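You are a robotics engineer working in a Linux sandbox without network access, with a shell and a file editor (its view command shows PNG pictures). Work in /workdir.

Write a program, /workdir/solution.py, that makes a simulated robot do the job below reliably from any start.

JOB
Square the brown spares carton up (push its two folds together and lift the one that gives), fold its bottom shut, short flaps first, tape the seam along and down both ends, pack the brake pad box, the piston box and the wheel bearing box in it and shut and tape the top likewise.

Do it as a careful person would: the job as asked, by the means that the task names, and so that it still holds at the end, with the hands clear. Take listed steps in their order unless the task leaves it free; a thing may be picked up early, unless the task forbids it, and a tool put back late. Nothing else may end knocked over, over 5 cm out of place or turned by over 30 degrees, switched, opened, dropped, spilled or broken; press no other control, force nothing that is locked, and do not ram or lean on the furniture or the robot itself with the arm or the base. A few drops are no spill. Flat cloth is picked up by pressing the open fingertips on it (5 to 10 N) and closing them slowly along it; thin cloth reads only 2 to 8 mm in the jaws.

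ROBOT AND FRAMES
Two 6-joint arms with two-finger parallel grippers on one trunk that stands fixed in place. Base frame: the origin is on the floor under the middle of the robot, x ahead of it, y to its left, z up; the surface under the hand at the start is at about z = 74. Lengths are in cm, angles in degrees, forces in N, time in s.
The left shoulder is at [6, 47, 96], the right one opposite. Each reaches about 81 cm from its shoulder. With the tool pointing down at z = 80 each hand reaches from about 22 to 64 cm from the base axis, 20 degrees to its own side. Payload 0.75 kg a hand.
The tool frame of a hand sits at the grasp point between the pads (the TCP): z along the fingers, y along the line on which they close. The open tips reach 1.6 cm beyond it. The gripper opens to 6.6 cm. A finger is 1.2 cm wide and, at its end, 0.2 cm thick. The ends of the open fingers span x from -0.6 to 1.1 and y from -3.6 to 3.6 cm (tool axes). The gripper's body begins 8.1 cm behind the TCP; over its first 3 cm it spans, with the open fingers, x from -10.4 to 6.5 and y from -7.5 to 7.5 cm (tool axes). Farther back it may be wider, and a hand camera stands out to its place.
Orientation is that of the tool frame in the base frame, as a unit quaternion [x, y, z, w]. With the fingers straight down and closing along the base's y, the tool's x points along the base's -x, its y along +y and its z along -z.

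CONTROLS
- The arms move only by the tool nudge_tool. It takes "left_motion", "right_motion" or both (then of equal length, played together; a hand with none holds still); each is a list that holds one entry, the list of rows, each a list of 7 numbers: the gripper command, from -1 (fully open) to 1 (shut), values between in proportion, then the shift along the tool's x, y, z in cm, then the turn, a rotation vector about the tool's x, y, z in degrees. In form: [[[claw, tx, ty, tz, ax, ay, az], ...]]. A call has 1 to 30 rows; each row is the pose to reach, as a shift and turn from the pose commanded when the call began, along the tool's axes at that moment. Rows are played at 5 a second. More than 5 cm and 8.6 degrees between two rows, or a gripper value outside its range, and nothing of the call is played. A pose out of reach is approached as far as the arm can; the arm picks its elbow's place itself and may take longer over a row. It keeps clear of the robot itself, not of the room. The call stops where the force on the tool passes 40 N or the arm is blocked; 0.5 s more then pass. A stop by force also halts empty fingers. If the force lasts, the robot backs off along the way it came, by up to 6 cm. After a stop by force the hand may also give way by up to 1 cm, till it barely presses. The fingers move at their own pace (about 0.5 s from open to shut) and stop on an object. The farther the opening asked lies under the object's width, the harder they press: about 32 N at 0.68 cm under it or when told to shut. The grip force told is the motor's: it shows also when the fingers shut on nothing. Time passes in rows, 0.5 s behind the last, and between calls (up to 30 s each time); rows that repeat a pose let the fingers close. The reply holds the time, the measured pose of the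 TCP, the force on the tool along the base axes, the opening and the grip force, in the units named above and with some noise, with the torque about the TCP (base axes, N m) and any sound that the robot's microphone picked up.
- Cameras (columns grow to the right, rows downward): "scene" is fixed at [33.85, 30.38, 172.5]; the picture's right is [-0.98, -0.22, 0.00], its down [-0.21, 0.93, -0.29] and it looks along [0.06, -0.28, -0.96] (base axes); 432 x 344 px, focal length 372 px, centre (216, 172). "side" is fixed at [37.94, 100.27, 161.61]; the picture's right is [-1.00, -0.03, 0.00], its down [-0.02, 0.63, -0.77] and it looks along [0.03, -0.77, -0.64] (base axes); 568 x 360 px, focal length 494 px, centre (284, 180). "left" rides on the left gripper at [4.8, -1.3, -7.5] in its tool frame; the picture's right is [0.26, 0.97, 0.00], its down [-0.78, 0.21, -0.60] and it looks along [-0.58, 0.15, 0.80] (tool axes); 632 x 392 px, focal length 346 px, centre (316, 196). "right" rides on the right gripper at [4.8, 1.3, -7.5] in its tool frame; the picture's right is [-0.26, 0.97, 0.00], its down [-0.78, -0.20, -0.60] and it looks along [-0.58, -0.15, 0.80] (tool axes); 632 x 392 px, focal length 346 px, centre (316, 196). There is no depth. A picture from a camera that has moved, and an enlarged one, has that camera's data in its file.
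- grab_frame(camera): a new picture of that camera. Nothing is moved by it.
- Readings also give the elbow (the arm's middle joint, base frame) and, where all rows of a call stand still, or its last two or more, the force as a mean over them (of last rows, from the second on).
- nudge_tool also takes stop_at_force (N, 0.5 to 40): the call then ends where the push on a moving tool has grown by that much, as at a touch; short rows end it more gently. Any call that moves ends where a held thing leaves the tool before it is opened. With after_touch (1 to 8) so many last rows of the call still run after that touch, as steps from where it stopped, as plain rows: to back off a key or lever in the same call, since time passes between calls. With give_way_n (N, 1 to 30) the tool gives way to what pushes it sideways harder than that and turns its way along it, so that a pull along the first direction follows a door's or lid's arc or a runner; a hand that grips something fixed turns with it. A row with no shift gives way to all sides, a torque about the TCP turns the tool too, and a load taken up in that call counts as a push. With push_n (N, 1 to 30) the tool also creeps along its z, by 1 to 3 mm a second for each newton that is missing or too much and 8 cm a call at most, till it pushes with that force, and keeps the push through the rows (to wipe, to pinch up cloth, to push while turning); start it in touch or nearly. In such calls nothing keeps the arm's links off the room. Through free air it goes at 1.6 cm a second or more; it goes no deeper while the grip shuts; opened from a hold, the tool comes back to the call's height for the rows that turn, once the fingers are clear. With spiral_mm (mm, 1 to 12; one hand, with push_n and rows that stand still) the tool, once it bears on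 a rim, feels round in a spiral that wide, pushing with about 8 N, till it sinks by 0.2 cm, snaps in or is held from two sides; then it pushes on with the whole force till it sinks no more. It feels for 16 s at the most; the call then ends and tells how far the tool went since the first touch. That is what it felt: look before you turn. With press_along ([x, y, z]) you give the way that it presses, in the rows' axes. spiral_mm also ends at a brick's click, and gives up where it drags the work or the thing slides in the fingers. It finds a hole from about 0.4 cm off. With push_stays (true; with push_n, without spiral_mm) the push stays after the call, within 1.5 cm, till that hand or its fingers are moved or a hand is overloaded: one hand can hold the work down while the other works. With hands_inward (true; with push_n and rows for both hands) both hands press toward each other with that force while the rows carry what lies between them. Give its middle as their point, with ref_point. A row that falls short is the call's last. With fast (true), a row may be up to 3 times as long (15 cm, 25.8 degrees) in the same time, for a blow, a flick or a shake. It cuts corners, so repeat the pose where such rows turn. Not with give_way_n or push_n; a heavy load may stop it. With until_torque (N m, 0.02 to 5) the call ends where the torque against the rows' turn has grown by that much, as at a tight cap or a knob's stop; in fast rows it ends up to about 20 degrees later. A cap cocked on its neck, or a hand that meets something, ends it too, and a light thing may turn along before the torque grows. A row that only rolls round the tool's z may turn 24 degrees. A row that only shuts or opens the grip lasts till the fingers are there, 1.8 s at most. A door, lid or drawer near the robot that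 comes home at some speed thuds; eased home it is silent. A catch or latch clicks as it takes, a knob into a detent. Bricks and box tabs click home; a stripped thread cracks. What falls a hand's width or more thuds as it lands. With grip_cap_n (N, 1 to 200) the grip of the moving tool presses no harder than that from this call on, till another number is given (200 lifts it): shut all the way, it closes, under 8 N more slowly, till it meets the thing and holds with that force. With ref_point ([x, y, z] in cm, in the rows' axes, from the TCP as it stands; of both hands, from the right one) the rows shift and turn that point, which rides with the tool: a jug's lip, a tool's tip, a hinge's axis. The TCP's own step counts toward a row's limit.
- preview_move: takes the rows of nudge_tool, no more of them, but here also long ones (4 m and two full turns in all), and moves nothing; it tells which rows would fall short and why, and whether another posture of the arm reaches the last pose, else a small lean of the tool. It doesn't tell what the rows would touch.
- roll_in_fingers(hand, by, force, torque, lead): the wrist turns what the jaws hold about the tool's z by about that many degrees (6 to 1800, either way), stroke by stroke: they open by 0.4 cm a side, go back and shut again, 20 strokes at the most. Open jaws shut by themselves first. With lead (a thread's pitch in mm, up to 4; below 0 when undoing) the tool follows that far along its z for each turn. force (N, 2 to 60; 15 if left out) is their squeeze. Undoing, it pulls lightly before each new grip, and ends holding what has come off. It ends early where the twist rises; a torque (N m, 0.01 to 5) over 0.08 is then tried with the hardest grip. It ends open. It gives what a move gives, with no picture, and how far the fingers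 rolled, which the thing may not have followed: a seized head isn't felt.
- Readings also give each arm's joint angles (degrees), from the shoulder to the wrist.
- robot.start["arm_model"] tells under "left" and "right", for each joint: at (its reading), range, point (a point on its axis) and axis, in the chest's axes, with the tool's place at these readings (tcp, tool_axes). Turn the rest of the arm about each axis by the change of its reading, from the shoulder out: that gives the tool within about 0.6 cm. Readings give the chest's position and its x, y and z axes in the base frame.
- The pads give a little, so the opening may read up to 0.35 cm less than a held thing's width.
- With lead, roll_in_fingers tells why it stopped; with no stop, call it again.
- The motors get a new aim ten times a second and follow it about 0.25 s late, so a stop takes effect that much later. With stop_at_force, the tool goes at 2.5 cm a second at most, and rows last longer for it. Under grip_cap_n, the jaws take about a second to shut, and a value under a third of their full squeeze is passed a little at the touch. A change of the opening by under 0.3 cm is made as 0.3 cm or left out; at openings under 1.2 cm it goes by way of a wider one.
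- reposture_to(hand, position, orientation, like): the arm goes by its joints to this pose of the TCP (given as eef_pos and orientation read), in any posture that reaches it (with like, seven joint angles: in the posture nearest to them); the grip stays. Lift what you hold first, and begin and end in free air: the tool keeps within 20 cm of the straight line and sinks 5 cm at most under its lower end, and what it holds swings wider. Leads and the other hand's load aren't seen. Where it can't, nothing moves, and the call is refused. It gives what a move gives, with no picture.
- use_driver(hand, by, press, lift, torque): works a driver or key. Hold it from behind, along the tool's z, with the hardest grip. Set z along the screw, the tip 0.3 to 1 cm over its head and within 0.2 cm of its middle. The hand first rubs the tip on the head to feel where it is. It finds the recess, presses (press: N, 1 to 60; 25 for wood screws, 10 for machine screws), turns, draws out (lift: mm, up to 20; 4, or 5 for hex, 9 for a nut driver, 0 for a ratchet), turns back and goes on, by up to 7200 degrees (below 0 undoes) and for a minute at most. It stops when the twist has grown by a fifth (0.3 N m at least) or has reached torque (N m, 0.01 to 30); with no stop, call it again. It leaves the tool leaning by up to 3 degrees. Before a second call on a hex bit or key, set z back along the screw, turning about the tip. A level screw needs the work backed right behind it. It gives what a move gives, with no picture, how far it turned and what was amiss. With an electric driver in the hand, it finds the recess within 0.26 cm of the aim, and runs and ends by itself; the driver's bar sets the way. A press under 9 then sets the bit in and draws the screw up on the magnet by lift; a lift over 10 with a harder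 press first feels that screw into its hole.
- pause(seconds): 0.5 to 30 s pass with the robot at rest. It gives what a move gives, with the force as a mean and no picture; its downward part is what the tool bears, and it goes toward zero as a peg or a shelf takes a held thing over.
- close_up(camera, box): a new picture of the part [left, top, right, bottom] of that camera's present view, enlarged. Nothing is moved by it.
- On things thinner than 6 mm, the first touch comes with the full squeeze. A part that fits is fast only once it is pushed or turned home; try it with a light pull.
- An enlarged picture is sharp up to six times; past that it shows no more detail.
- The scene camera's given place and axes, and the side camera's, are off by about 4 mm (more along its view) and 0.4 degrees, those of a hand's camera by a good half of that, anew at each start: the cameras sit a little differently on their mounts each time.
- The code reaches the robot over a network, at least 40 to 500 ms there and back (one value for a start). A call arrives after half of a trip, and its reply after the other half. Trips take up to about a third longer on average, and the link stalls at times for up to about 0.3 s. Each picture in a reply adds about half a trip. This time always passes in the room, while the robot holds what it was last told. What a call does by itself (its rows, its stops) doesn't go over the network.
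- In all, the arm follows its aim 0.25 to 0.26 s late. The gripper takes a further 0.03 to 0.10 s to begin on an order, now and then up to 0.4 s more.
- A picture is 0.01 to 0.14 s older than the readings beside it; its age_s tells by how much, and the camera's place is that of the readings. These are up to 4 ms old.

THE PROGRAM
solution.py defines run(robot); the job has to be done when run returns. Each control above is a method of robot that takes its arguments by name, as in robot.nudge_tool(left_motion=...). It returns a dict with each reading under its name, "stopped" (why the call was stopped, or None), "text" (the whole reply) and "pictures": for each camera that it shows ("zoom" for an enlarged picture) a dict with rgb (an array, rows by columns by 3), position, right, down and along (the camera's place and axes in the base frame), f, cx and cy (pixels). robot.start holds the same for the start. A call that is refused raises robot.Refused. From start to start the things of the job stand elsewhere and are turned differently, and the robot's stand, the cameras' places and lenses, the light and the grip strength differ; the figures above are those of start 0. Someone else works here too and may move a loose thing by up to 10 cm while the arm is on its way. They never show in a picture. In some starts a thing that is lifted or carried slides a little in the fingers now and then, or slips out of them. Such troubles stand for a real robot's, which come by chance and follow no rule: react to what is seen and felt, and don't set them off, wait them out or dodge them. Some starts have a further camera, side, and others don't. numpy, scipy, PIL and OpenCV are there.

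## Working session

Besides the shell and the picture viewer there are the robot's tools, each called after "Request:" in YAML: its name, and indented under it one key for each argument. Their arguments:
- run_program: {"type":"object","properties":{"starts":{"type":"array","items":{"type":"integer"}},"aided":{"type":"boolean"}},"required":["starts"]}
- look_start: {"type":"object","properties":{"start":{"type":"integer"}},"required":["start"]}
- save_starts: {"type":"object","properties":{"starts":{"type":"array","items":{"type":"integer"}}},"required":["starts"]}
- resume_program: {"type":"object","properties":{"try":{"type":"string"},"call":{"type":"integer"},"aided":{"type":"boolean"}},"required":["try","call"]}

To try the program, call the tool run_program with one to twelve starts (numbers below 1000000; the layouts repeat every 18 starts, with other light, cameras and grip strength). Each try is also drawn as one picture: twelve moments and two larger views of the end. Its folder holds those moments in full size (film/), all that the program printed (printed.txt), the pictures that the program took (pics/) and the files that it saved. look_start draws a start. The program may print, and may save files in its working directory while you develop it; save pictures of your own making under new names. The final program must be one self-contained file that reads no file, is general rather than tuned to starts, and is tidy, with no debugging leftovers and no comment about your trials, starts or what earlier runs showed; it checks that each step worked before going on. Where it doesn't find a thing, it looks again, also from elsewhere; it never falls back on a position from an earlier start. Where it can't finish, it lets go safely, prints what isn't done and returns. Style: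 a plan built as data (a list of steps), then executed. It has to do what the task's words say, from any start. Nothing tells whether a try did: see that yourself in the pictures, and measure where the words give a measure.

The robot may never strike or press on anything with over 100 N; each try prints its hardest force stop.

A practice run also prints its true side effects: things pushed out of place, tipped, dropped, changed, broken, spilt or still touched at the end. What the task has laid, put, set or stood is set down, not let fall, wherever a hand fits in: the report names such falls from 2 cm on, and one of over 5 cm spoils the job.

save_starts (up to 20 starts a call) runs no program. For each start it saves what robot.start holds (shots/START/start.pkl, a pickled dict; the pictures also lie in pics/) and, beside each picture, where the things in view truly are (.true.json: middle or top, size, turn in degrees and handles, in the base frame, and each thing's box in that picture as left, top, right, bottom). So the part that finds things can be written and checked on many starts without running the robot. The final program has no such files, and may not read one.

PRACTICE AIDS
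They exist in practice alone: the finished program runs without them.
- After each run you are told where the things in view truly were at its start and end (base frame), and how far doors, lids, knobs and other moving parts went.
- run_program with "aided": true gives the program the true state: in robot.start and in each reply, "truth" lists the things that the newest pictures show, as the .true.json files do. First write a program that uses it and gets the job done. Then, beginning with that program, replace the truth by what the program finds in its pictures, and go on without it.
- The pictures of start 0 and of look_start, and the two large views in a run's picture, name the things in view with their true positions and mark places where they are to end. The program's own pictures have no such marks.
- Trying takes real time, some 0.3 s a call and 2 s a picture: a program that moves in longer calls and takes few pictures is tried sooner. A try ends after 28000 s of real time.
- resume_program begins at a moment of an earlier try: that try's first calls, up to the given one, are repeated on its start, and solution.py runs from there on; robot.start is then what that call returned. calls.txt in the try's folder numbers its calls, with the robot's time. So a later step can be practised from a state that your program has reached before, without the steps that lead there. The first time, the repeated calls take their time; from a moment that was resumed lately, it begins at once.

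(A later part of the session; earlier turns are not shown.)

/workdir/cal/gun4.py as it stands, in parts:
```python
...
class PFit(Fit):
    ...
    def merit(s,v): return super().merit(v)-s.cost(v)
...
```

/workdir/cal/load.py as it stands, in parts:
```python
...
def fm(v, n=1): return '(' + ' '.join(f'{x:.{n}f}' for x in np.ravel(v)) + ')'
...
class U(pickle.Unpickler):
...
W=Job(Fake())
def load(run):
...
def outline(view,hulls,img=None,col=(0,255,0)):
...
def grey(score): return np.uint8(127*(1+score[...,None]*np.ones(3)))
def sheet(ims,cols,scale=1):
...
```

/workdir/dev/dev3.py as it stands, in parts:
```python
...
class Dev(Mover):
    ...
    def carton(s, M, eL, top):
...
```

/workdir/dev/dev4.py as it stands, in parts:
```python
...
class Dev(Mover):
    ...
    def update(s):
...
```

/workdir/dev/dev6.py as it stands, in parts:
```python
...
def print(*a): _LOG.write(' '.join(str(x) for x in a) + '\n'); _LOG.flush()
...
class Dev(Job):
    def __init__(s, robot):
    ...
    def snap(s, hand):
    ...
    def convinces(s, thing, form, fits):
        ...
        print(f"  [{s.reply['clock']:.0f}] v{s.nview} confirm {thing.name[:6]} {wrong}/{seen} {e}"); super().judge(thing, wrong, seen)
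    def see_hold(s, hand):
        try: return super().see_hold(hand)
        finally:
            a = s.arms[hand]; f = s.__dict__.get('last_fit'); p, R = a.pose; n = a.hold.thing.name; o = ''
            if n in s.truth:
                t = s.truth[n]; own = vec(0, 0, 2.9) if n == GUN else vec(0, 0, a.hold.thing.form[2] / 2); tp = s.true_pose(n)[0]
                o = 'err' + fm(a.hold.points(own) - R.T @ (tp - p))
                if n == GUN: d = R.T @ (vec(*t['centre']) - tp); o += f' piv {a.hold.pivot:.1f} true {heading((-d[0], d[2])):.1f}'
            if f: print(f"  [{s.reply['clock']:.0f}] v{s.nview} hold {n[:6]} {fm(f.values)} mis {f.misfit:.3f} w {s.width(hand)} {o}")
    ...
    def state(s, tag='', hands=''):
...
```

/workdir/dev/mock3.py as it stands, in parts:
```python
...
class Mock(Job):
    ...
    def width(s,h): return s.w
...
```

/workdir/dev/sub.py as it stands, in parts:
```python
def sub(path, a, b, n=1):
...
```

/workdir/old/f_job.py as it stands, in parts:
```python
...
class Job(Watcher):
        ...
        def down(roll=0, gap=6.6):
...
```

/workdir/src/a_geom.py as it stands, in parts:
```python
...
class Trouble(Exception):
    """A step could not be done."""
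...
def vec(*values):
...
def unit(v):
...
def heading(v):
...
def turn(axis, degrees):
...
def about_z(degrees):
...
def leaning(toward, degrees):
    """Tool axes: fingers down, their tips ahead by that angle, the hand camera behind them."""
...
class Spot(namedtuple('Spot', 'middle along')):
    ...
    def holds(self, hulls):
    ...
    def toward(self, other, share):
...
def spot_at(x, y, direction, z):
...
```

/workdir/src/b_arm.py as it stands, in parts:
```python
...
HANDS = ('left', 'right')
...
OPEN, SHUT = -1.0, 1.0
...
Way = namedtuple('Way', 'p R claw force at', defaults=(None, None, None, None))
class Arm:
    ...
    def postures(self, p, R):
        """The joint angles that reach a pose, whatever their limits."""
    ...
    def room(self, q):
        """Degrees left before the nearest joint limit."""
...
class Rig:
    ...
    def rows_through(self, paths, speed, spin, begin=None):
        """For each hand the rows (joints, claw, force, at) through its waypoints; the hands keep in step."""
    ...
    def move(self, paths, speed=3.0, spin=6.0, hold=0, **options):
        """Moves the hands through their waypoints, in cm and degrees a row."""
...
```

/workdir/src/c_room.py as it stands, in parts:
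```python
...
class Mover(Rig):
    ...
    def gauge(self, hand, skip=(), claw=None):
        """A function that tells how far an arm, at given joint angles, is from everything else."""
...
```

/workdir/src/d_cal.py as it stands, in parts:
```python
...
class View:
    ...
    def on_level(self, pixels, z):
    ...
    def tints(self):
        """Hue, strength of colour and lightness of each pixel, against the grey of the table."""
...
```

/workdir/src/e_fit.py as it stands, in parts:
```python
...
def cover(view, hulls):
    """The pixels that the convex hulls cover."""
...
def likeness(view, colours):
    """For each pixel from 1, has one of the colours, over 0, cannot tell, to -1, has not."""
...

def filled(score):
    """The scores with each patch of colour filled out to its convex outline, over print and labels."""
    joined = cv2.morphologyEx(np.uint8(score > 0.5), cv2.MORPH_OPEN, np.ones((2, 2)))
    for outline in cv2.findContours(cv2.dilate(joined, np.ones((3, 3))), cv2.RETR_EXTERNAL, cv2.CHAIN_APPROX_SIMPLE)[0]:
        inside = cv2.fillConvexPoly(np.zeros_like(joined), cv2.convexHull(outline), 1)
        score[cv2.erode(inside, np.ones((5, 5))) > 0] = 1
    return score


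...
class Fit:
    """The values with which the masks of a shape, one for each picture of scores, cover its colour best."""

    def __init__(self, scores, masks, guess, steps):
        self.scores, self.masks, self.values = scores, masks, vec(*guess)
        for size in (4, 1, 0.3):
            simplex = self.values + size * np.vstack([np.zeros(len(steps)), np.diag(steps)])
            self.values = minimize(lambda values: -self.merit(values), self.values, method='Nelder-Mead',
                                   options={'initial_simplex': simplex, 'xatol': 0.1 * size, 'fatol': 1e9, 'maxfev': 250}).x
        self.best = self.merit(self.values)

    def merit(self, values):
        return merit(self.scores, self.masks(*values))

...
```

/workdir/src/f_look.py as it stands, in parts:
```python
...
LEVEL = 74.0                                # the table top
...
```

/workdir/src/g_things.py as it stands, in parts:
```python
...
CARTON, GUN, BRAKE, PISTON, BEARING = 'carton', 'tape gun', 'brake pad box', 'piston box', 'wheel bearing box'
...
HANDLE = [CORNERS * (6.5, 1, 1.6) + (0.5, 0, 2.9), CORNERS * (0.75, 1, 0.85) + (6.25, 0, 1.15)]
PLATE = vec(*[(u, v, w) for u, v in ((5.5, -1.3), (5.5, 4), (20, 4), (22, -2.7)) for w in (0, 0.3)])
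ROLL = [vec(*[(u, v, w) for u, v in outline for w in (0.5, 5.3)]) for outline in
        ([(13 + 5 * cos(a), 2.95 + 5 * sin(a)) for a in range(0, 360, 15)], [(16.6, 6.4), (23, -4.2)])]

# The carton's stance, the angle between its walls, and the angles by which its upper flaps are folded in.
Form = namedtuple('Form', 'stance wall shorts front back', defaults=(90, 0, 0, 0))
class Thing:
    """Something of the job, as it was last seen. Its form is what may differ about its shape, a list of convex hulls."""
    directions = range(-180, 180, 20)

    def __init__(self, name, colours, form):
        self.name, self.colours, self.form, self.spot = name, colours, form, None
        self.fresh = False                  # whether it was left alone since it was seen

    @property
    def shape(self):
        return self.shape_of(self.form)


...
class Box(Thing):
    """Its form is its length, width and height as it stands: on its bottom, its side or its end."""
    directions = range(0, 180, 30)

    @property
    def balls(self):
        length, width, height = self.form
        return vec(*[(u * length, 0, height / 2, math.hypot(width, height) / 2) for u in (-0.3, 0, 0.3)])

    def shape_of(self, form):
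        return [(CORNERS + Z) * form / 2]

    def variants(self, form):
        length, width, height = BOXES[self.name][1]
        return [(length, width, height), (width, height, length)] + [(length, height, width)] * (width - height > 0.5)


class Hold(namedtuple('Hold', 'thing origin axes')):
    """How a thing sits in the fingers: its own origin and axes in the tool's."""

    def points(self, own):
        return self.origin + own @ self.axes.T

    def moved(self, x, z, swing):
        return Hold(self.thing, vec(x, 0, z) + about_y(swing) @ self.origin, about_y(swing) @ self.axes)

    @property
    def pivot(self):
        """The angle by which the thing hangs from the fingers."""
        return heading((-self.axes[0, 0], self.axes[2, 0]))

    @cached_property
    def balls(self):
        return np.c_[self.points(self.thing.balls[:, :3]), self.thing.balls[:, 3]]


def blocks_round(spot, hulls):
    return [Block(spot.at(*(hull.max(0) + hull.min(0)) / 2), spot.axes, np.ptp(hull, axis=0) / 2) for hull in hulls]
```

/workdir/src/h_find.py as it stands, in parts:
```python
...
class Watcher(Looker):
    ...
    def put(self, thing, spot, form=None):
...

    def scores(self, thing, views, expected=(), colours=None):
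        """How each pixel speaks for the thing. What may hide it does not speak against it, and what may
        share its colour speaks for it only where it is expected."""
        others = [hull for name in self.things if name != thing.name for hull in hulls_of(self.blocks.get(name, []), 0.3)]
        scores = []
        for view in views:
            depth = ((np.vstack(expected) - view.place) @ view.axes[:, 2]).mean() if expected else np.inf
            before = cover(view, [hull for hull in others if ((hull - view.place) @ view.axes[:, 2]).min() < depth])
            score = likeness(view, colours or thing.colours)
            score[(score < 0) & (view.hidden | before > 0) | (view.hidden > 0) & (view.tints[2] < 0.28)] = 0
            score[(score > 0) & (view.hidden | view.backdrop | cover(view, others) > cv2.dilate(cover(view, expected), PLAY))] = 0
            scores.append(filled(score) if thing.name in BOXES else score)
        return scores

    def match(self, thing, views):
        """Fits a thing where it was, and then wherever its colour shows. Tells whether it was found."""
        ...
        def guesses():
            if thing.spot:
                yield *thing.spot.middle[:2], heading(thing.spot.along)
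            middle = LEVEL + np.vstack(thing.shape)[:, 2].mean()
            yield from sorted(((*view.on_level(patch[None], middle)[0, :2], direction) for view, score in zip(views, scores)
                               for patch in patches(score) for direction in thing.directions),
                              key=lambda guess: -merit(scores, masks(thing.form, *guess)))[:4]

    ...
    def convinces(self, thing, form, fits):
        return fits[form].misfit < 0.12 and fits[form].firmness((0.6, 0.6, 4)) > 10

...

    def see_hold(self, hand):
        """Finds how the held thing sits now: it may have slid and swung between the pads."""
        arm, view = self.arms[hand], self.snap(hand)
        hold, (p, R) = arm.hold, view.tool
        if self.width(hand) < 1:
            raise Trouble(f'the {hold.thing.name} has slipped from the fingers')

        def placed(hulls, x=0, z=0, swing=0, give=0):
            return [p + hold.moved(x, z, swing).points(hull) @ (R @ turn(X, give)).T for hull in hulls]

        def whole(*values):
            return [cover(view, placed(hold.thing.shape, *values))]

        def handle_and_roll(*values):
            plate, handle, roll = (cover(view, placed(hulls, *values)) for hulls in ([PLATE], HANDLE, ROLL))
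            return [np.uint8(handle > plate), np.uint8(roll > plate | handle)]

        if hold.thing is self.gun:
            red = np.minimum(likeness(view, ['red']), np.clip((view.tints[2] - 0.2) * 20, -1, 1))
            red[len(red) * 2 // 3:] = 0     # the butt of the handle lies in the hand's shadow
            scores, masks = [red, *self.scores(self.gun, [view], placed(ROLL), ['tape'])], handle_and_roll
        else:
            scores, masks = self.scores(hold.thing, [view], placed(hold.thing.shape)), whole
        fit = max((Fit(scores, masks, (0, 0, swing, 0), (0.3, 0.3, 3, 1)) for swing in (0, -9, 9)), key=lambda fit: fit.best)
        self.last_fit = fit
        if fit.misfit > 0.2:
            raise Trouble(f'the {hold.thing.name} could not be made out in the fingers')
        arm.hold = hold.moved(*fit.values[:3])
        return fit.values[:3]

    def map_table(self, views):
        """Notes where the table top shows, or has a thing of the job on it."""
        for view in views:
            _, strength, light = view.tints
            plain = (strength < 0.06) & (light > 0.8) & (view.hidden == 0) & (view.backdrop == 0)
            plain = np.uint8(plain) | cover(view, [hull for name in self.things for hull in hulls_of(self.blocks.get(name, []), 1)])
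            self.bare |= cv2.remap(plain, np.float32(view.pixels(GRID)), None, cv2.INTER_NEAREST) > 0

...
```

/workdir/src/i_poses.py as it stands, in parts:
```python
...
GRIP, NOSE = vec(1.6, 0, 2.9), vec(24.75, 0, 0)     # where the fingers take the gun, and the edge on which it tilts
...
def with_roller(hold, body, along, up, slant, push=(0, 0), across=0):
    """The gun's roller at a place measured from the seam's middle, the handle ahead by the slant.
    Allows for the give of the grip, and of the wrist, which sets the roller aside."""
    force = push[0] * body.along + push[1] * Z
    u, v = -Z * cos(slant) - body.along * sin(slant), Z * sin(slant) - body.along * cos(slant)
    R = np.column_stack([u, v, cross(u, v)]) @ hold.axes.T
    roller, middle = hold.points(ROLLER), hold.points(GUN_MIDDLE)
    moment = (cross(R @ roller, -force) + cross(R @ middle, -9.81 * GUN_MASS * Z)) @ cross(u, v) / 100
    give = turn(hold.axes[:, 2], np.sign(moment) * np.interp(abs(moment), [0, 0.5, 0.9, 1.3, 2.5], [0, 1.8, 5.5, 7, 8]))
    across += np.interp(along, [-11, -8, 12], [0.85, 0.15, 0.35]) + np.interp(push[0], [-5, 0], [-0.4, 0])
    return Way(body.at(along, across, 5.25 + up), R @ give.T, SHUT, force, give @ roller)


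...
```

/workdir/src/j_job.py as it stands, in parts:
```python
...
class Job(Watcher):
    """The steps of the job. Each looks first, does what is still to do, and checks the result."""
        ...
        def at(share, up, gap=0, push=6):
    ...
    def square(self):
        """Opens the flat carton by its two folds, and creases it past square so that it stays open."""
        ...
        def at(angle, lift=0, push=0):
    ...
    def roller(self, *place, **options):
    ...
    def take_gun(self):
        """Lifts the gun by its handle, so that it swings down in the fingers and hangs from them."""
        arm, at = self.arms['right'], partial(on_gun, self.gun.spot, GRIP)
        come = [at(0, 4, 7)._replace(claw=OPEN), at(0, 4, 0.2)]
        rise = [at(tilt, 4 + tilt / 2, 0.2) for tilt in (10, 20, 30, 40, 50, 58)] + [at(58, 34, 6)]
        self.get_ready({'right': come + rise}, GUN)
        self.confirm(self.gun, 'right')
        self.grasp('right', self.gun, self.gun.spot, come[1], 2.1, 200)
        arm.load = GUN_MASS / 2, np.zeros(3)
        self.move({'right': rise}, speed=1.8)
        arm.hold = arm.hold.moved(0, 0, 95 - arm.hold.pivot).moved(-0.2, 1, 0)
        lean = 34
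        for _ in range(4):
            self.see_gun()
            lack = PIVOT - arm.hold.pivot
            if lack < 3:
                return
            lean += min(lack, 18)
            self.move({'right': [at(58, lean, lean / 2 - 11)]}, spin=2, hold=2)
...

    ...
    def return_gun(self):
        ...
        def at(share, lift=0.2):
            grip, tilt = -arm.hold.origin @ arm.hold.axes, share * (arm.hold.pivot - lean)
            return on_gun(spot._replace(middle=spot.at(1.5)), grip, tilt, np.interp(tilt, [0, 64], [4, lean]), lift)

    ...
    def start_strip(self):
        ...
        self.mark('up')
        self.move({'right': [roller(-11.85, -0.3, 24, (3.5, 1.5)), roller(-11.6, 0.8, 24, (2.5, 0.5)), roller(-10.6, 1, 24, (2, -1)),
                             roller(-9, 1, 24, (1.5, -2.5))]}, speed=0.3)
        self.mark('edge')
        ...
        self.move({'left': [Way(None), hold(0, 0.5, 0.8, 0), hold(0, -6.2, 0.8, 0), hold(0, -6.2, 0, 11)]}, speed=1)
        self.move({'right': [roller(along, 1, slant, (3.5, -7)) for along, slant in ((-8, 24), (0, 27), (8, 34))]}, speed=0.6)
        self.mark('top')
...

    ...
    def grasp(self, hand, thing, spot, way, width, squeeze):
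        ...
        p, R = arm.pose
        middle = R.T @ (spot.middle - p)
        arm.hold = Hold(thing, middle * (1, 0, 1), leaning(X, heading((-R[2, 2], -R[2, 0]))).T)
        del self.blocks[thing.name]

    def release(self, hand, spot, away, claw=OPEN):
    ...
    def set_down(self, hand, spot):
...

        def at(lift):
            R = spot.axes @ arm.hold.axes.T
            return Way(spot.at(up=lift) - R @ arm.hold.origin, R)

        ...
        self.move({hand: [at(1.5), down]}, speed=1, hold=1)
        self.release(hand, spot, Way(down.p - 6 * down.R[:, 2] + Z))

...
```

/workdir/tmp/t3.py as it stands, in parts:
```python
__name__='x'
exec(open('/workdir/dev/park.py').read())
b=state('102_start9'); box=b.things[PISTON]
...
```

```bash
cd /workdir; cp -r src old/src_118; cat dev/sub.py; cat > tmp/e.py <<'E'
import sys; sys.path.insert(0,'/workdir/dev')
from sub import sub
s=open('/workdir/src/g_things.py').read()
a=s.index("class Hold("); b=s.index("def blocks_round")
s=s[:a]+'''class Hold(namedtuple('Hold', 'thing pinch pivot')):
    """How a thing sits in the fingers: its own point that the pads pinch, and the angle by which it has swung down."""

    @cached_property
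    def axes(self):
        return leaning(X, self.pivot).T

    def points(self, own):
        """Points of the thing in the tool's axes."""
        return PIN + (own - self.pinch) @ self.axes.T

    def moved(self, along, up, swing):
        return Hold(self.thing, self.pinch + (along, 0, up), self.pivot + swing)

    @cached_property
    def balls(self):
        return np.c_[self.points(self.thing.balls[:, :3]), self.thing.balls[:, 3]]


'''+s[b:]
s=s.replace('''# The carton's stance''','''PIN = vec(1.2, 0, 0.9)                              # the point of the pads about which a held thing swings
PINCH = vec(1, 0, 0.9)                              # the point of the hanging gun that lies there

# The carton's stance''').replace("(23, -4.2)])]\n\nPIN","(23, -4.2)])]\nPIN")
open('/workdir/src/g_things.py','w').write(s)

s=open('/workdir/src/h_find.py').read()
a=s.index("    def see_hold"); b=s.index("    def map_table")
s=s[:a]+'''    def see_hold(self, hand):
        """Finds how the held thing sits now: it may have slid and swung between the pads. Returns the change."""
        arm, view = self.arms[hand], self.snap(hand)
        hold, (p, R) = arm.hold, view.tool
        if self.width(hand) < 1:
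            raise Trouble(f'the {hold.thing.name} has slipped from the fingers')

        def placed(hulls, along=0, up=0, swing=0, give=0, aside=0):
            return [p + hold.moved(along, up, swing).points(hull + aside * Y) @ (R @ turn(X, give)).T for hull in hulls]

        def whole(*values):
            return [cover(view, placed(hold.thing.shape, *values))]

        def handle_and_roll(*values):
            plate, handle, roll = (cover(view, placed(hulls, *values)) for hulls in ([PLATE], HANDLE, ROLL))
            return [np.uint8(handle > plate), np.uint8(roll > plate | handle)]

        def slid(along, up, *_):
            """The picture tells little of how far the gun has slid, and it seldom does."""
            return 150 * (np.square(hold.pinch + (along, 0, up) - PINCH).sum() if hold.thing is self.gun else 0)

        if hold.thing is self.gun:
            tape = likeness(view, ['tape'])
            scores, masks = [redness(view), tape * ((tape > 0) | (view.tints[2] < 1.1))], handle_and_roll
        else:
            scores, masks = self.scores(hold.thing, [view], placed(hold.thing.shape)), whole
        fit = max((Fit(scores, masks, (0, 0, swing, 0, 0), (0.3, 0.3, 3, 1, 0.1), slid) for swing in (0, -9, 9)),
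                  key=lambda fit: fit.best)
        self.last_fit = fit
        if fit.misfit > 0.2:
            raise Trouble(f'the {hold.thing.name} could not be made out in the fingers')
        arm.hold = hold.moved(*fit.values[:3])
        return fit.values[:3]

'''+s[b:]
s=s.replace("def scores(self, thing, views, expected=(), colours=None):","def scores(self, thing, views, expected=()):").replace("likeness(view, colours or thing.colours)","likeness(view, thing.colours)")
open('/workdir/src/h_find.py','w').write(s)
sub('e_','''def filled(score):''','''def redness(view):
    """Scores for the red of the gun's handle, which hold even in the hand's shadow."""
    red, green, blue = np.moveaxis(cv2.GaussianBlur(np.float32(view.rgb), (0, 0), 1), -1, 0)
    return np.clip(12 * ((red - green - np.maximum(green - blue, 0)) / (red + green + blue + 12) - 0.2), -1, 1)


def filled(score):''')
sub('e_','''    def __init__(self, scores, masks, guess, steps):
        self.scores, self.masks, self.values = scores, masks, vec(*guess)''','''    def __init__(self, scores, masks, guess, steps, doubt=lambda *values: 0):
        self.scores, self.masks, self.values, self.doubt = scores, masks, vec(*guess), doubt''')
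sub('e_',"return merit(self.scores, self.masks(*values))","return merit(self.scores, self.masks(*values)) - self.doubt(*values)")
sub('j_',"arm.hold = arm.hold.moved(0, 0, 95 - arm.hold.pivot).moved(-0.2, 1, 0)","arm.hold = Hold(self.gun, PINCH, 95)")
sub('j_','''        middle = R.T @ (spot.middle - p)
        arm.hold = Hold(thing, middle * (1, 0, 1), leaning(X, heading((-R[2, 2], -R[2, 0]))).T)
''','''        arm.hold = Hold(thing, (p + R @ PIN - spot.middle) @ spot.axes * (1, 0, 1), heading((-R[2, 2], -R[2, 0])))
''')
sub('j_',"return Way(spot.at(up=lift) - R @ arm.hold.origin, R)","return Way(spot.at(*arm.hold.pinch + lift * Z), R, at=PIN)")
sub('j_','''            grip, tilt = -arm.hold.origin @ arm.hold.axes, share * (arm.hold.pivot - lean)
''','''            grip = share * (arm.hold.pinch - PIN @ arm.hold.axes) + (1 - share) * (GRIP - X)
            tilt = share * (arm.hold.pivot - lean)
''')
sub('j_',"self.release(hand, spot, Way(down.p - 6 * down.R[:, 2] + Z))","self.release(hand, spot, down._replace(p=down.p - 6 * down.R[:, 2] + Z))")
sub('j_','''roller(-11.6, 0.8, 24, (2.5, 0.5)), roller(-10.6, 1, 24, (2, -1)),
                             roller(-9, 1, 24, (1.5, -2.5))]}, speed=0.3)''','''roller(-11.6, 1, 24, (2.5, 0.5)), roller(-10.6, 1.2, 24, (2, -0.5)),
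                             roller(-8.4, 1, 24, (2, -2.5))]}, speed=0.3)''')
sub('j_','''        self.move({'right': [roller(along, 1, slant, (3.5, -7)) for along, slant in ((-8, 24), (0, 27), (8, 34))]}, speed=0.6)''',
'''        self.move({'right': [roller(along, 1, slant, (3.5, -push))
                             for along, slant, push in ((-7.5, 24, 3), (-6, 24, 7), (0, 27, 7), (8, 34, 7))]}, speed=0.6)''')
sub('i_',"[0.85, 0.15, 0.35]","[0.65, 0.15, 0.35]")
E
python3 tmp/e.py; grep -n "origin" src/*.py dev/dev6.py dev/m*.py; cat dev/m4.sh; cat dev/mock3.py | head -70
```

```text
def sub(path, a, b, n=1):
    import glob
    path=glob.glob('/workdir/src/'+path+'*.py')[0] if '/' not in path else path
    s=open(path).read(); assert a in s, (path,a); open(path,'w').write(s.replace(a,b) if n==0 else s.replace(a,b,n))
cd /workdir; python3 dev/m4.py 0 1 2 3 4 5 6 7 8 > tmp/o1.txt 2>&1 & python3 dev/m4.py 9 10 11 12 13 14 15 16 17 > tmp/o2.txt 2>&1; wait; cat tmp/o1.txt tmp/o2.txt | sed 's/ box//; s/     park//; s/ left / /; s/ pad//; s/wheel //' | tr '\n' ' ' | sed 's/\(True\|False\) \([0-9]*\)/\1 \2\n/g' | cut -c1-330
import pickle,time,glob,sys,json
for f in sorted(glob.glob('/workdir/src/[a-y]_*.py')): exec(compile(open(f).read(),f.split('/')[-1],'exec'))
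np.set_printoptions(precision=1, suppress=True, linewidth=160)
def fm(v, n=0): return '(' + ' '.join(f'{x:.{n}f}' for x in np.ravel(v)) + ')'
class Fake:
    Refused=KeyError
    def __init__(s,k): s.start=pickle.load(open(f'/workdir/shots/{k}/start.pkl','rb'))
class Mock(Job):
    rows=0; quiet=False
    def __init__(s,r): super().__init__(r); s.swept=[]
    def play(s,rows,**o):
        s.rows+=max(map(len,rows.values())); f=sys._getframe(1); n=[]
        while f: n.append(f'{f.f_code.co_name}:{f.f_lineno}') if f.f_code.co_filename.startswith('j_') and f.f_code.co_name!='both' else 0; f=f.f_back
        for h,st in rows.items():
            a=s.arms[h]; skip=('carton','table')+((GUN,) if h=='right' and 'gun' in str(n) else ())+(HANDS if len(rows)>1 else ())+(tuple(BOXES) if any(w in str(n) for w in('pick','release','grasp')) else ())
            g=s.gauge(h,skip); Q=np.array([a.aim]+[x[0] for x in st])
            c=min(g(q) for q in Q); j=np.abs(np.diff(Q,axis=0)).max(); d=max(np.linalg.norm(a.links(q)[1][3]-a.shoulder) for q in Q); rm=min(map(a.room,Q))
            if not s.quiet and (c<0.3 or j>16 or d>59.3 or rm<5): print(f'   {n[:2]} {h} clear {c:.1f} jump {j:.0f} reach {d:.1f} room {rm:.0f}',fm(Q[0]),fm(Q[-1]))
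            if sys._getframe(1).f_code.co_name!='glide' and not any(w in str(n) for w in('pack','aside','gun')): s.swept+=[np.c_[balls_of(a,x[0],x[1])] for x in st]
            a.aim,a.claw,a.force,a.at=st[-1]; a.read=a.aim-a.offset
    def snap(s,h): return True
    def match(s,thing,views): thing.fresh=True; return True
    def confirm(s,thing,*h): thing.fresh=False; s.w=2.1 if thing is s.gun else thing.form[1]
    def width(s,h): return s.w
    def see_hold(s,h):
        a=s.arms[h]
        if a.hold.thing is s.gun:
            lean=math.degrees(math.acos(-a.pose[1][2,2]))
            if a.hold.pivot<103: a.hold=a.hold.moved(0,0,lean+64-a.hold.pivot)
        return 0,0,0
    def mark(s,t): pass
    def tape_shows(s):
        v=s.end_views(); s.locate(s.carton); return len(v)==2
    def check_tape(s): pass
    def rule_out(s,v,**a): return True
    def lies_in_carton(s,box): s.locate(s.carton); return box.name not in s.blocks
    def set_down(s,h,spot): print('     park',s.arms[h].hold.thing.name,h,fm(s.arms[h].hold.thing.spot.middle[:2]),'->',fm(spot.middle[:2]),round(heading(spot.along))); super().set_down(h,spot)
def play(b,first=2):
    for step in PLAN[first:]:
        t=time.time(); r=b.rows
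        try: step.action(b)
        except Trouble as e:
            import traceback; print('TROUBLE',step.words,e,[f'{x.name}:{x.lineno}' for x in traceback.extract_tb(e.__traceback__) if x.filename.startswith('j_')]); return False
        if not b.quiet: print(f'{step.words}: rows {b.rows-r} cpu {time.time()-t:.1f}')
    return True
```

```bash
cd /workdir; cat runs/118_start33/log.txt | cut -c1-130 | sed -n '4,40p'; cat > tmp/t.py <<'E'
exec(open('/workdir/cal/load.py').read())
import io
H=pickle.load(open('/workdir/runs/118_start33/state.pkl','rb')); k=max(H); W.__dict__.update({a:b for a,b in U(io.BytesIO(H[k])).load().items()})
start=W.carton.spot; goal=W.flat_place; print(start,goal,W.gun.spot,{n:fm(t.spot.middle) for n,t in W.things.items()})
point=(5,0); at_,pull=partial(on_flat,point),2.5*unit(goal.at(*point)-start.at(*point)); high=.5
ways=[at_(start,11+high/2),at_(start,1),at_(start),*[at_(start.toward(goal,s)) for s in np.linspace(.05,1,6)],at_(goal),at_(goal,5)]
arm=W.arms['right']; first=ways[0]
for q in arm.postures(first.p-first.R@first.at,first.R):
    print(fm(q,0),arm.room(q))
    try: path=np.array([q]+[r[0] for r in W.rows_through({'right':ways},2,6,q)['right']])
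    except NoRoom as e: print(e); continue
    for name in W.blocks:
        if name!=CARTON: g=W.gauge('right',[n for n in [*W.blocks,*HANDS] if n!=name],OPEN); print(name,round(min(map(g,path)),2),end='; ')
    print(np.abs(np.diff(path,axis=0)).max())
E
python3 tmp/t.py
```

```text
  [126] v19 ok tape g  (16.1 -26.7 -92.8) err(-18.91 28.49 87.17) mis 0.084 firm 29
  [126] v19 ok brake   (41.6 6.4 36.2) err(-0.12 0.48 0.16) mis 0.026 firm 221
  [126] v19 ok piston  (31.2 16.1 107.1) err(-0.30 0.48 0.14) mis 0.000 firm 232
  [126] v19 ok wheel   (55.1 14.5 -9.5) err(-0.23 0.57 1.52) mis 0.049 firm 114
== 2 [125.6] square the carton up
  [140] v20 confirm piston 0/24302 err(-0.30 0.48 0.14)
  [168] v21 hold piston (-0.5 0.1 0.0 -2.0) mis 0.061 w 5.28 err(0.3 -0.5 -0.3)
  [180] v22 ok piston  (58.2 24.3 -89.1) err(-0.40 0.56 0.95) mis 0.000 firm 115
  [186] v23 confirm wheel  0/17808 err(-0.23 0.57 1.52)
  [197] v24 hold wheel  (-0.3 0.0 -1.4 -3.0) mis 0.033 w 4.56 err(-0.2 0.8 -0.1)
  [209] v25 ok wheel   (61.8 14.0 0.7) err(-0.32 0.80 1.68) mis 0.000 firm 61
  [221] v26 confirm brake  0/21337 err(-0.12 0.48 0.16)
  [242] v27 hold brake  (-0.4 0.2 -1.5 -1.5) mis 0.020 w 4.92 err(0.5 0.2 -0.2)
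  [253] v28 ok brake   (53.9 36.0 -29.3) err(-0.39 0.50 0.75) mis 0.000 firm 125
Trouble at "square the carton up": the right arm has no room at [ 32. -26.  86.]
  [271] v30 ok carton (2 0 0 0) (32.3 -21.4 -92.8) err(0.27 0.22 1.22) mis 0.005 firm 1421 next (7 0 0 0) -802 W(2) b(0 nan 0 0) t
Trouble at "square the carton up": the right arm has no room at [ 32. -26.  86.]
  [281] v32 ok carton (2 0 0 0) (32.3 -21.3 -92.8) err(0.29 0.26 1.17) mis 0.004 firm 1589 next (7 0 0 0) -840 W(2) b(0 nan 0 0) t
Trouble at "square the carton up": the right arm has no room at [ 32. -26.  86.]
GAVE UP
real 319 clock 286.0
Spot(middle=array([ 32.34, -21.34,  74.  ]), along=array([-0.05, -1.  ,  0.  ])) Spot(middle=array([40.5 , 12.79, 74.  ]), along=array([ 0., -1.,  0.])) Spot(middle=array([ 16.09, -26.71,  74.  ]), along=array([-0.05, -1.  ,  0.  ])) {'carton': '(32.3 -21.3 74.0)', 'tape gun': '(16.1 -26.7 74.0)', 'brake pad box': '(53.9 36.0 74.0)', 'piston box': '(58.2 24.3 74.0)', 'wheel bearing box': '(61.8 14.0 74.0)'}
(38 6 119 0 55 41) 58.63623155581854
the right arm cannot reach [39.  3. 75.]
(38 6 119 -180 -55 -139) -6.282899304325014
the right arm cannot reach [ 32. -26.  86.]
```

```bash
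cd /workdir; cat > tmp/t.py <<'E'
exec(open('/workdir/cal/load.py').read())
class Hold(namedtuple('Hold','thing origin axes')): pass
L=load('118_start33'); ns=[n for n in L if L[n]['tag']=='survey']; print(ns)
views=[at(L[n]) for n in ns]; W.put(W.carton,spot_at(32.3,-21.4,-92.8,LEVEL))
sc=W.scores(W.gun,views); t=spot_at(35,-55.2,0,LEVEL); f=spot_at(16.1,-26.7,-92.8,LEVEL)
ims=[]
for v,s in list(zip(views,sc))[::4]: ims+=[outline(v,f.holds(W.gun.shape),outline(v,t.holds(W.gun.shape)),(255,0,0)),outline(v,f.holds(W.gun.shape),grey(s),(255,0,0))]
sheet(ims,2,.8)
for sp in (t,f): print([ (int(m.sum()),int((s[m>0]>.5).sum()),int((s[m>0]<-.5).sum())) for m,s in ((cover(v,sp.holds(W.gun.shape)),s) for v,s in zip(views,sc))])
E
python3 tmp/t.py
```

```text
[15, 16, 17, 18, 19]
[(10091, 9090, 644), (0, 0, 0), (1327, 0, 0), (0, 0, 0), (0, 0, 0)]
[(0, 0, 0), (2628, 1921, 248), (0, 0, 0), (0, 0, 0), (0, 0, 0)]
```

View /workdir/tmp/a.png

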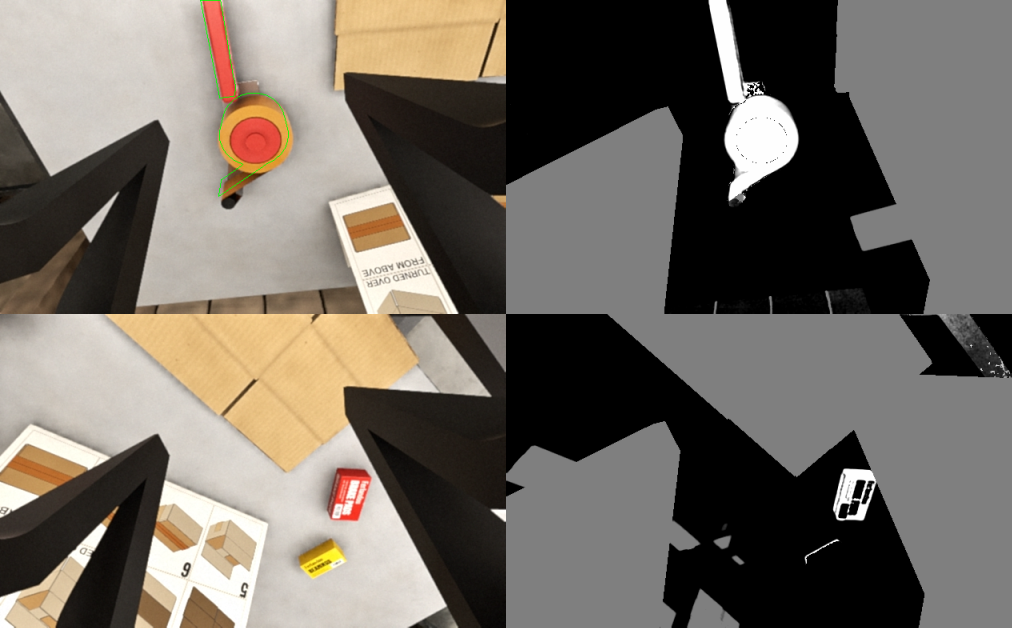

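```bash
cd /workdir; python3 - <<'E'
import re,glob,collections,numpy as np
D=collections.defaultdict(list)
for f in glob.glob('/workdir/runs/11[5-8]_*/log.txt'):
    for l in open(f):
        m=re.search(r' (ok|NO) +(\w+).* err\((\S+) (\S+) (\S+)\) mis (\S+) firm (\S+)',l)
        if m:
            e=np.hypot(float(m[3]),float(m[4])); bad=e>1.5 or abs(float(m[5]))>5
            D[m[2],bad].append((float(m[7]),float(m[6]),m[1]))
for k,v in sorted(D.items()):
    v.sort(); print(k,len(v),[(int(a),b,c) for a,b,c in (v[-8:] if k[1] else v[:5])])
E
```

```text
('brake', False) 59 [(69, 0.0, 'ok'), (76, 0.0, 'ok'), (85, 0.0, 'ok'), (87, 0.0, 'ok'), (90, 0.001, 'ok')]
('carton', False) 426 [(0, 1.0, 'NO'), (0, 1.0, 'NO'), (0, 1.0, 'NO'), (0, 1.0, 'NO'), (515, 0.064, 'ok')]
('carton', np.True_) 3 [(985, 0.015, 'ok'), (1738, 0.0, 'ok'), (1800, 0.0, 'ok')]
('piston', False) 59 [(46, 0.0, 'ok'), (56, 0.0, 'ok'), (60, 0.0, 'ok'), (74, 0.001, 'ok'), (75, 0.0, 'ok')]
('piston', np.True_) 1 [(0, 1.0, 'NO')]
('tape', False) 57 [(0, 1.0, 'NO'), (0, 1.0, 'NO'), (4, 0.053, 'NO'), (18, 0.04, 'ok'), (363, 0.041, 'ok')]
('tape', np.True_) 24 [(146, 0.43, 'NO'), (148, 0.462, 'NO'), (162, 0.362, 'NO'), (211, 0.361, 'NO'), (225, 0.4, 'NO'), (237, 0.211, 'NO'), (445, 0.208, 'NO'), (583, 0.219, 'NO')]
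('wheel', False) 53 [(40, 0.027, 'ok'), (61, 0.0, 'ok'), (65, 0.0, 'ok'), (68, 0.0, 'ok'), (72, 0.0, 'ok')]
```

```bash
cd /workdir; grep -H " NO " runs/11[5-8]_*/log.txt | cut -c6-125 | awk '{k=$1; if (c[k]++<4) print}' | sed 's/log.txt://' | head -50; grep -H "ok carton" runs/11[5-8]_*/log.txt | awk -F'err[(]' '{split($2,a," "); if (a[1]^2+a[2]^2>2.2 || (a[3]+0)^2>25) print}' | cut -c6-190
```

```text
115_start1/  [117] v19 NO tape g  (54.5 -42.5 -181.7) err(14.53 2.71 -1.74) mis 0.411 firm 63
115_start12/  [114] v19 NO tape g  (70.3 -48.1 -220.0) err(25.32 -2.89 -40.04) mis 0.208 firm 445
115_start13/  [113] v19 NO tape g  (59.0 -59.3 -111.5) err(14.00 0.87 68.49) mis 0.372 firm 95
115_start13/  [113] v19 NO tape g  (59.0 -59.3 -111.6) err(14.03 0.85 68.40) mis 0.371 firm 97
115_start13/  [113] v19 NO tape g  (58.9 -59.2 -110.6) err(13.88 0.99 69.42) mis 0.375 firm 54
115_start16/  [633] v61 NO carton (90 85 90 90) (40.4 -16.1 -100.5) err(0.67 0.03 -0.46) mis 1.000 firm 0 next (
115_start16/  [633] v61 NO carton (90 85 90 90) (40.4 -16.1 -100.5) err(0.67 0.03 -0.46) mis 1.000 firm 0 next (
115_start16/  [635] v61 NO carton (90 85 90 90) (40.4 -16.1 -100.5) err(0.67 0.03 -0.46) mis 1.000 firm 0 next (
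115_start16/  [635] v61 NO carton (90 85 90 90) (40.4 -16.1 -100.5) err(0.67 0.03 -0.46) mis 1.000 firm 0 next (
115_start17/  [116] v19 NO tape g  (33.0 1.6 -61.5) err(-1.98 56.84 -61.55) mis 0.368 firm 61
115_start17/  [116] v19 NO tape g  (32.9 1.6 -62.7) err(-2.07 56.77 -62.67) mis 0.371 firm 79
115_start6/  [973] v99 NO piston  (137.7 -101.0 -47.3) err(79.12 -105.16 -16.27) mis 1.000 firm 0
118_start18/  [131] v19 NO tape g  (50.4 -40.7 94.1) err(15.38 4.51 -85.89) mis 0.430 firm 146
118_start18/  [131] v19 NO tape g  (50.1 -40.7 92.0) err(15.13 4.45 -87.97) mis 0.435 firm 72
118_start18/  [131] v19 NO tape g  (50.3 -40.6 92.7) err(15.27 4.55 -87.25) mis 0.432 firm 77
118_start18/  [131] v19 NO tape g  (50.2 -43.3 -191.6) err(15.19 1.93 -11.59) mis 0.410 firm 120
118_start19/  [120] v19 NO tape g  (55.4 -43.0 -194.4) err(15.42 2.19 -14.43) mis 0.400 firm 225
118_start19/  [120] v19 NO tape g  (52.4 -39.5 87.3) err(12.41 5.74 87.28) mis 0.462 firm 148
118_start19/  [120] v19 NO tape g  (52.4 -39.5 86.3) err(12.44 5.72 86.30) mis 0.458 firm 129
118_start20/  [120] v19 NO tape g  (52.3 -46.0 -48.5) err(17.33 4.16 -48.47) mis 0.362 firm 162
118_start20/  [120] v19 NO tape g  (40.6 -36.4 -64.1) err(5.58 13.75 -64.06) mis 0.219 firm 583
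118_start20/  [120] v19 NO tape g  (52.2 -46.0 -49.2) err(17.24 4.23 -49.23) mis 0.361 firm 211
118_start20/  [120] v19 NO tape g  (60.5 -53.5 -222.1) err(25.46 -3.28 -42.08) mis 0.211 firm 237
118_start26/  [138] v19 NO tape g  (48.6 -58.9 -82.8) err(13.58 -3.69 -82.79) mis 0.432 firm 39
115_start13/log.txt:  [273] v37 ok carton (2 0 0 0) (41.0 -9.5 -88.7) err(-4.12 8.32 -7.73) mis 0.000 firm 1738 next (7 0 0 0) -1387 W(2) b(0 0 0 0) t(0 0 0 0)
115_start9/log.txt:  [292] v34 ok carton (2 0 0 0) (41.3 -9.4 -92.1) err(0.70 5.62 -22.13) mis 0.000 firm 1800 next (7 0 0 0) -1206 W(2) b(0 0 0 0) t(0 0 0 0)
118_start24/log.txt:  [235] v31 ok carton (2 0 0 0) (40.8 -9.8 -90.8) err(0.94 11.25 -3.76) mis 0.015 firm 985 next (7 0 0 0) -720 W(2) b(0 0 0 0) t(0 0 0 0)
```

```bash
cd /workdir; cat > tmp/e.py <<'E'
import sys; sys.path.insert(0,'/workdir/dev')
from sub import sub
sub('h_','''            middle = LEVEL + np.vstack(thing.shape)[:, 2].mean()
            yield from sorted(((*view.on_level(patch[None], middle)[0, :2], direction) for view, score in zip(views, scores)
                               for patch in patches(score) for direction in thing.directions),''','''            middle = np.vstack(thing.shape).mean(0)
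            yield from sorted(((*(view.on_level(patch[None], LEVEL + middle[2])[0] - about_z(direction) @ middle)[:2], direction)
                               for view, score in zip(views, scores) for patch in patches(score) for direction in thing.directions),''')
sub('h_',"fits[form].firmness((0.6, 0.6, 4)) > 10","fits[form].firmness((0.6, 0.6, 4)) > thing.firmness")
sub('g_','''    directions = range(-180, 180, 20)
''','''    directions = range(-180, 180, 20)       # in which it is sought
    firmness = 150                          # the least number of pixels that have to pin it down
''')
sub('g_',"    directions = range(0, 180, 30)\n","    directions, firmness = range(0, 180, 30), 20\n")
E
python3 tmp/e.py; cat > tmp/t.py <<'E'
exec(open('/workdir/cal/load.py').read())
class Hold(namedtuple('Hold','thing origin axes')): pass
import sys
def conv(thing,form,fits):
    ok=Job.convinces(W,thing,form,fits); f=fits[form]; print(thing.name[:3],'ok' if ok else 'NO',fm(f.values,0),round(f.firmness((.6,.6,4))),end='; '); return ok
W.convinces=conv
for r in sys.argv[1:]:
    L=load(r); ns=[n for n in L if L[n]['tag']=='survey'][:5]; views=[at(L[n]) for n in ns]; del L
    for t in W.things.values(): W.match(t,views)
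    print()
E
python3 tmp/t.py 118_start33 118_start18 118_start19 118_start20 118_start26 115_start13 115_start12 115_start17; bash dev/m4.sh | grep -c True
```

```text
car ok (32 -21 -93) 1501; tap ok (36 -55 1) 434; bra ok (42 6 36) 221; pis ok (31 16 107) 232; whe ok (55 14 -9) 114; 
car ok (44 -14 -95) 2344; tap ok (35 -45 0) 959; bra ok (35 31 114) 191; pis ok (56 18 80) 267; whe ok (49 30 160) 147; 
car ok (46 -12 -83) 2140; tap ok (40 -45 0) 851; bra ok (34 25 129) 212; pis ok (47 15 55) 245; whe ok (60 17 26) 120; 
car ok (34 -14 -85) 2046; tap ok (36 -50 0) 588; bra ok (52 10 41) 214; pis ok (37 22 88) 249; whe ok (58 27 -11) 175; 
car ok (46 -17 -123) 3122; tap ok (35 -55 -0) 479; bra ok (58 7 149) 194; pis ok (35 24 68) 195; whe ok (37 10 73) 267; 
car ok (50 -27 -81) 2272; tap ok (44 -60 -1) 414; bra ok (38 1 108) 218; pis ok (40 18 -14) 311; whe ok (50 0 125) 196; 
car ok (50 -10 -90) 2084; tap ok (46 -45 0) 832; bra ok (41 14 29) 411; pis ok (37 26 99) 209; whe ok (64 29 22) 86; 
car ok (47 -18 -84) 2113; tap ok (35 -55 -0) 479; bra ok (30 4 -2) 277; pis ok (33 24 23) 186; whe ok (46 9 114) 174; 
18
```

```bash
cd /workdir; sed -n '/== 2/,/push/p;/== 8/,/== 9/p' runs/118_start23/log.txt | cut -c1-200 | grep -v "carton" | head -30; grep -A3 -B3 "out of reach" runs/118_start23/log.txt | cut -c1-420 | head -8; grep -h "hold [bpw]" runs/118*/log.txt | awk '{print $4,$5,$6,$7,$8}' | tr '\n' ';' | sed 's/brake//g;s/piston//g;s/wheel//g' | cut -c1-1500
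```

```text
  [124] v20 confirm piston 0/23603 err(0.13 0.11 0.41)
  [138] v21 hold piston (-0.1 -0.1 0.1 0.5) mis 0.000 w 5.28 err(-0.1 0.1 -0.1)
  [150] v22 ok piston  (42.0 31.9 -0.6) err(0.17 0.07 -0.63) mis 0.000 firm 121
  [159] v23 confirm wheel  0/17706 err(0.35 0.12 0.12)
   >> 166.6 ['stopped in row 5 (left hand)=the held thing left the tool; the commanded pose is now the m', 'l(3 -3 1)(0.0 0.1 0.0)(43 56 0 48 -20 65 90)(55.3 9.7 82.5)', 'r(-1 0 0)(0.0 -0.0 0.0)(41 10
  [183] v26 ok wheel   (55.9 9.1 39.5) err(0.28 0.12 0.46) mis 0.000 firm 101
  [194] v27 confirm wheel  0/18649 err(0.28 0.12 0.46)
  [212] v28 hold wheel  (-0.3 -0.1 0.7 -9.4) mis 0.139 w 4.79 err(-0.2 0.2 -0.2)
  [223] v29 ok wheel   (60.4 11.9 -59.2) err(0.40 0.04 -0.18) mis 0.000 firm 115
  [226] v30 ok brake   (32.8 8.4 81.4) err(0.27 -0.13 1.37) mis 0.000 firm 76
  [238] v31 confirm brake  7/21782 err(0.27 -0.13 1.37)
  [265] v32 hold brake  (-0.3 -0.1 0.4 2.2) mis 0.003 w 4.9 err(-0.0 0.1 -0.2)
  [277] v33 ok brake   (52.0 22.0 -91.0) err(0.18 0.12 0.02) mis 0.000 firm 141
  [323.4] push  C(40.1 -9.4 74.7) y-91 W(2) b(0 0 0 0) t(0 0 0 0) |l e(0.7 0.3 0.5) F(-4 22 5) |r e(0.0 0.2 -0.0) F(-4 -18 3)
== 8 [928.7] pack the piston box
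  [937] v86 ok piston  (42.0 31.8 -0.3) err(0.17 0.06 -0.34) mis 0.000 firm 119
  [943] v87 confirm piston 0/18295 err(0.17 0.06 -0.34)
   >> 957.4 ['heard=thud', 'stopped in row 8 (left hand)=the held thing left the tool; the commanded pose is now the m', 'l(0 0 -0)(0.0 -0.0 -0.0)(39 10 0 105 -36 29 49)(49.1 19.4 97.0)', 'r(0 0 1)(0.
Trouble at "pack the piston box": a move ended early: stopped in row 8 (left hand): the held thing left the tool; the commanded pose is now the measured one
  [982] v92 ok piston  (52.2 22.8 -4.9) err(0.25 0.03 -1.93) mis 0.000 firm 60
  [989] v93 confirm piston 0/17722 err(0.25 0.03 -1.93)
  [1010] v94 hold piston (0.0 -0.0 -4.3 0.1) mis 0.009 w 5.28 err(-0.2 0.3 -0.0)
== 9 [1031.0] pack the wheel bearing box
== 11 [1251.7] tape its top
  [1262] v116 ok tape g  (41.0 -50.0 -0.0) err(0.51 0.15 -0.01) mis 0.041 firm 363
  [1278] v118 confirm carton 1102/149989 err(0.23 0.09 0.31)
   >> 1298.4 ["right hand out of reach, approached as far as the arm can=row 14 (row 14: the arm can't take that pose from this posture; short by 1.3 cm and 3.0 degrees)"]
Trouble at "tape its top": a move ended early: out of reach
  [1308] v120 ok tape g  (41.1 -50.0 0.1) err(0.58 0.11 0.06) mis 0.040 firm 465
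  [1314] v122 ok carton (90 85 28 28) (39.7 -15.5 -99.4) err(0.26 0.02 0.63) mis 0.001 firm 1565 next (90 51 28 28) -664 W(90) b(90 90 90 90) t(84 84 29 27)
  [1327] v124 confirm carton 84/110099 err(0.26 0.02 0.63)
 (-0.2 0.3 0.3 1.5); (0.1 0.2 0.5 -0.5); (0.1 0.1 -3.2 0.0); (0.3 0.2 -5.5 0.4); (-0.2 0.3 -1.4 -2.6); (0.1 -0.0 -0.5 -4.3); (-0.2 -0.0 -0.5 -2.6); (-0.1 0.1 1.3 1.0); (0.7 -0.5 -0.3 7.3); (0.1 -0.1 0.5 -1.2); (0.2 -0.2 -0.4 -0.3); (0.2 -0.2 -0.1 -0.5); (0.0 -0.3 -0.2 2.6); (-0.0 -0.5 -0.3 1.2); (0.1 -0.1 -2.4 0.2); (0.1 0.3 -0.0 -0.1); (0.1 -0.3 -1.1 0.5); (0.1 -0.4 -4.8 -0.2); (-0.4 0.2 0.0 0.7); (-0.3 0.3 -0.0 1.0); (-0.4 0.2 2.0 -3.7); (0.0 -0.0 -1.4 0.7); (-0.0 -0.0 0.3 1.2); (-0.0 -0.1 -0.5 -1.7); (-0.1 -0.1 0.1 0.5); (-0.3 -0.1 0.7 -9.4); (-0.3 -0.1 0.4 2.2); (-0.4 -0.1 2.8 -0.7); (0.0 -0.0 -4.3 0.1); (0.0 -0.4 -1.2 -3.2); (-0.1 0.1 0.7 0.2); (-0.3 0.0 3.8 5.0); (-0.1 0.2 0.5 1.2); (0.3 0.2 -3.6 -0.7); (0.3 0.4 -3.4 -0.8); (-0.0 0.2 -0.2 -1.8); (-0.0 0.9 -0.1 0.4); (-0.2 0.2 0.1 -0.4); (0.1 0.2 -0.7 -1.1); (-0.1 0.2 3.5 0.2); (0.2 -0.0 -3.6 0.4); (0.7 -0.6 -3.8 -2.0); (-0.1 -0.1 0.1 1.0); (-0.2 -0.0 -0.4 0.9); (-0.6 0.1 0.5 1.2); (-0.6 -0.1 -1.2 -0.5); (-0.2 -0.0 3.2 -0.1); (-0.1 -0.2 -1.9 -0.5); (0.2 -0.5 -0.1 -2.9); (-0.0 -0.2 -0.1 0.8); (-0.1 -0.0 -0.5 -0.8); (-0.1 -0.2 -0.2 0.2); (-0.0 -0.2 1.9 -0.7); (0.2 -0.3 -1.1 -0.0); (0.1 -0.4 -1.1 -0.6); (-0.5 0.1 0.0 -2.0); (-0.3 0.0 -1.4 -3.0); (-0.4 0.2 -1.5 -1.5); (-0.2 -0.0 0.5 1.3); (-0.1 0.0 0.7 0.9); (-0.1 -0.0 -1.4 0.2); (-0.1 -0.1 -0.8 -1.1); (-0.1 -0.1 -0.1 -0.3); (-0.1 -0.0 0.1 -0.6);
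```

```bash
cd /workdir; grep -H -B1 "is not where\|have not closed" runs/*/log.txt | grep "confirm" | sed 's/runs.//; s/.log.txt-//' | cut -c1-110 | tail -30
```

```text
085_start0  [139] v20 confirm brake  8567/14821 err(-0.74 0.39 0.45)
085_start0  [175] v24 confirm brake  8333/14349 err(-0.70 0.38 1.01)
085_start0  [208] v28 confirm brake  8255/14313 err(-0.67 0.35 -0.56)
085_start0  [243] v32 confirm brake  8113/14390 err(-0.71 0.44 2.03)
086_start0  [205] v27 confirm carton 2708/29136 err(-0.35 0.45 -0.42)
086_start0  [232] v31 confirm carton 2705/29825 err(-0.35 0.41 -0.41)
086_start0  [261] v35 confirm carton 2553/29859 err(-0.31 0.42 -0.45)
086_start0  [289] v39 confirm carton 2631/30372 err(-0.33 0.40 -0.45)
088_start0  [471] v47 confirm carton 4723/44987 err(-0.11 0.31 -0.43)
088_start0  [655] v67 confirm carton 4163/44244 err(-0.08 0.44 -0.24)
088_start0  [699] v74 confirm carton 4298/43439 err(-0.10 0.39 0.04)
091_start1  [124] v20 confirm brake  0/22483 err(0.14 0.25 -0.93)
102_start2  [346] v42 confirm carton 4586/87303 err(0.94 0.21 1.81)
102_start2  [384] v46 confirm carton 4521/88256 err(0.99 0.19 2.05)
115_start12  [942] v79 confirm wheel  28719/16354 err(0.50 -7.62 -0.70)
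115_start13  [121] v20 confirm piston 33196/24303 err(-3.22 5.98 -0.96)
115_start14  [126] v20 confirm brake  42041/21555 err(-6.80 -5.38 0.18)
115_start14  [159] v24 confirm brake  1890/20363 err(0.06 -0.04 -0.51)
115_start14  [869] v83 confirm brake  4826/15461 err(0.07 -0.06 -0.53)
115_start14  [906] v89 confirm brake  5109/14630 err(0.07 -0.06 -0.26)
115_start14  [941] v95 confirm brake  5088/15109 err(0.05 -0.06 -0.71)
115_start6  [946] v94 confirm piston 0/18113 err(-0.28 0.15 -0.49)
118_start21  [130] v20 confirm brake  18256/22353 err(1.73 -6.75 -1.18)
118_start22  [764] v71 confirm brake  0/16266 err(0.23 -0.53 -0.62)
```

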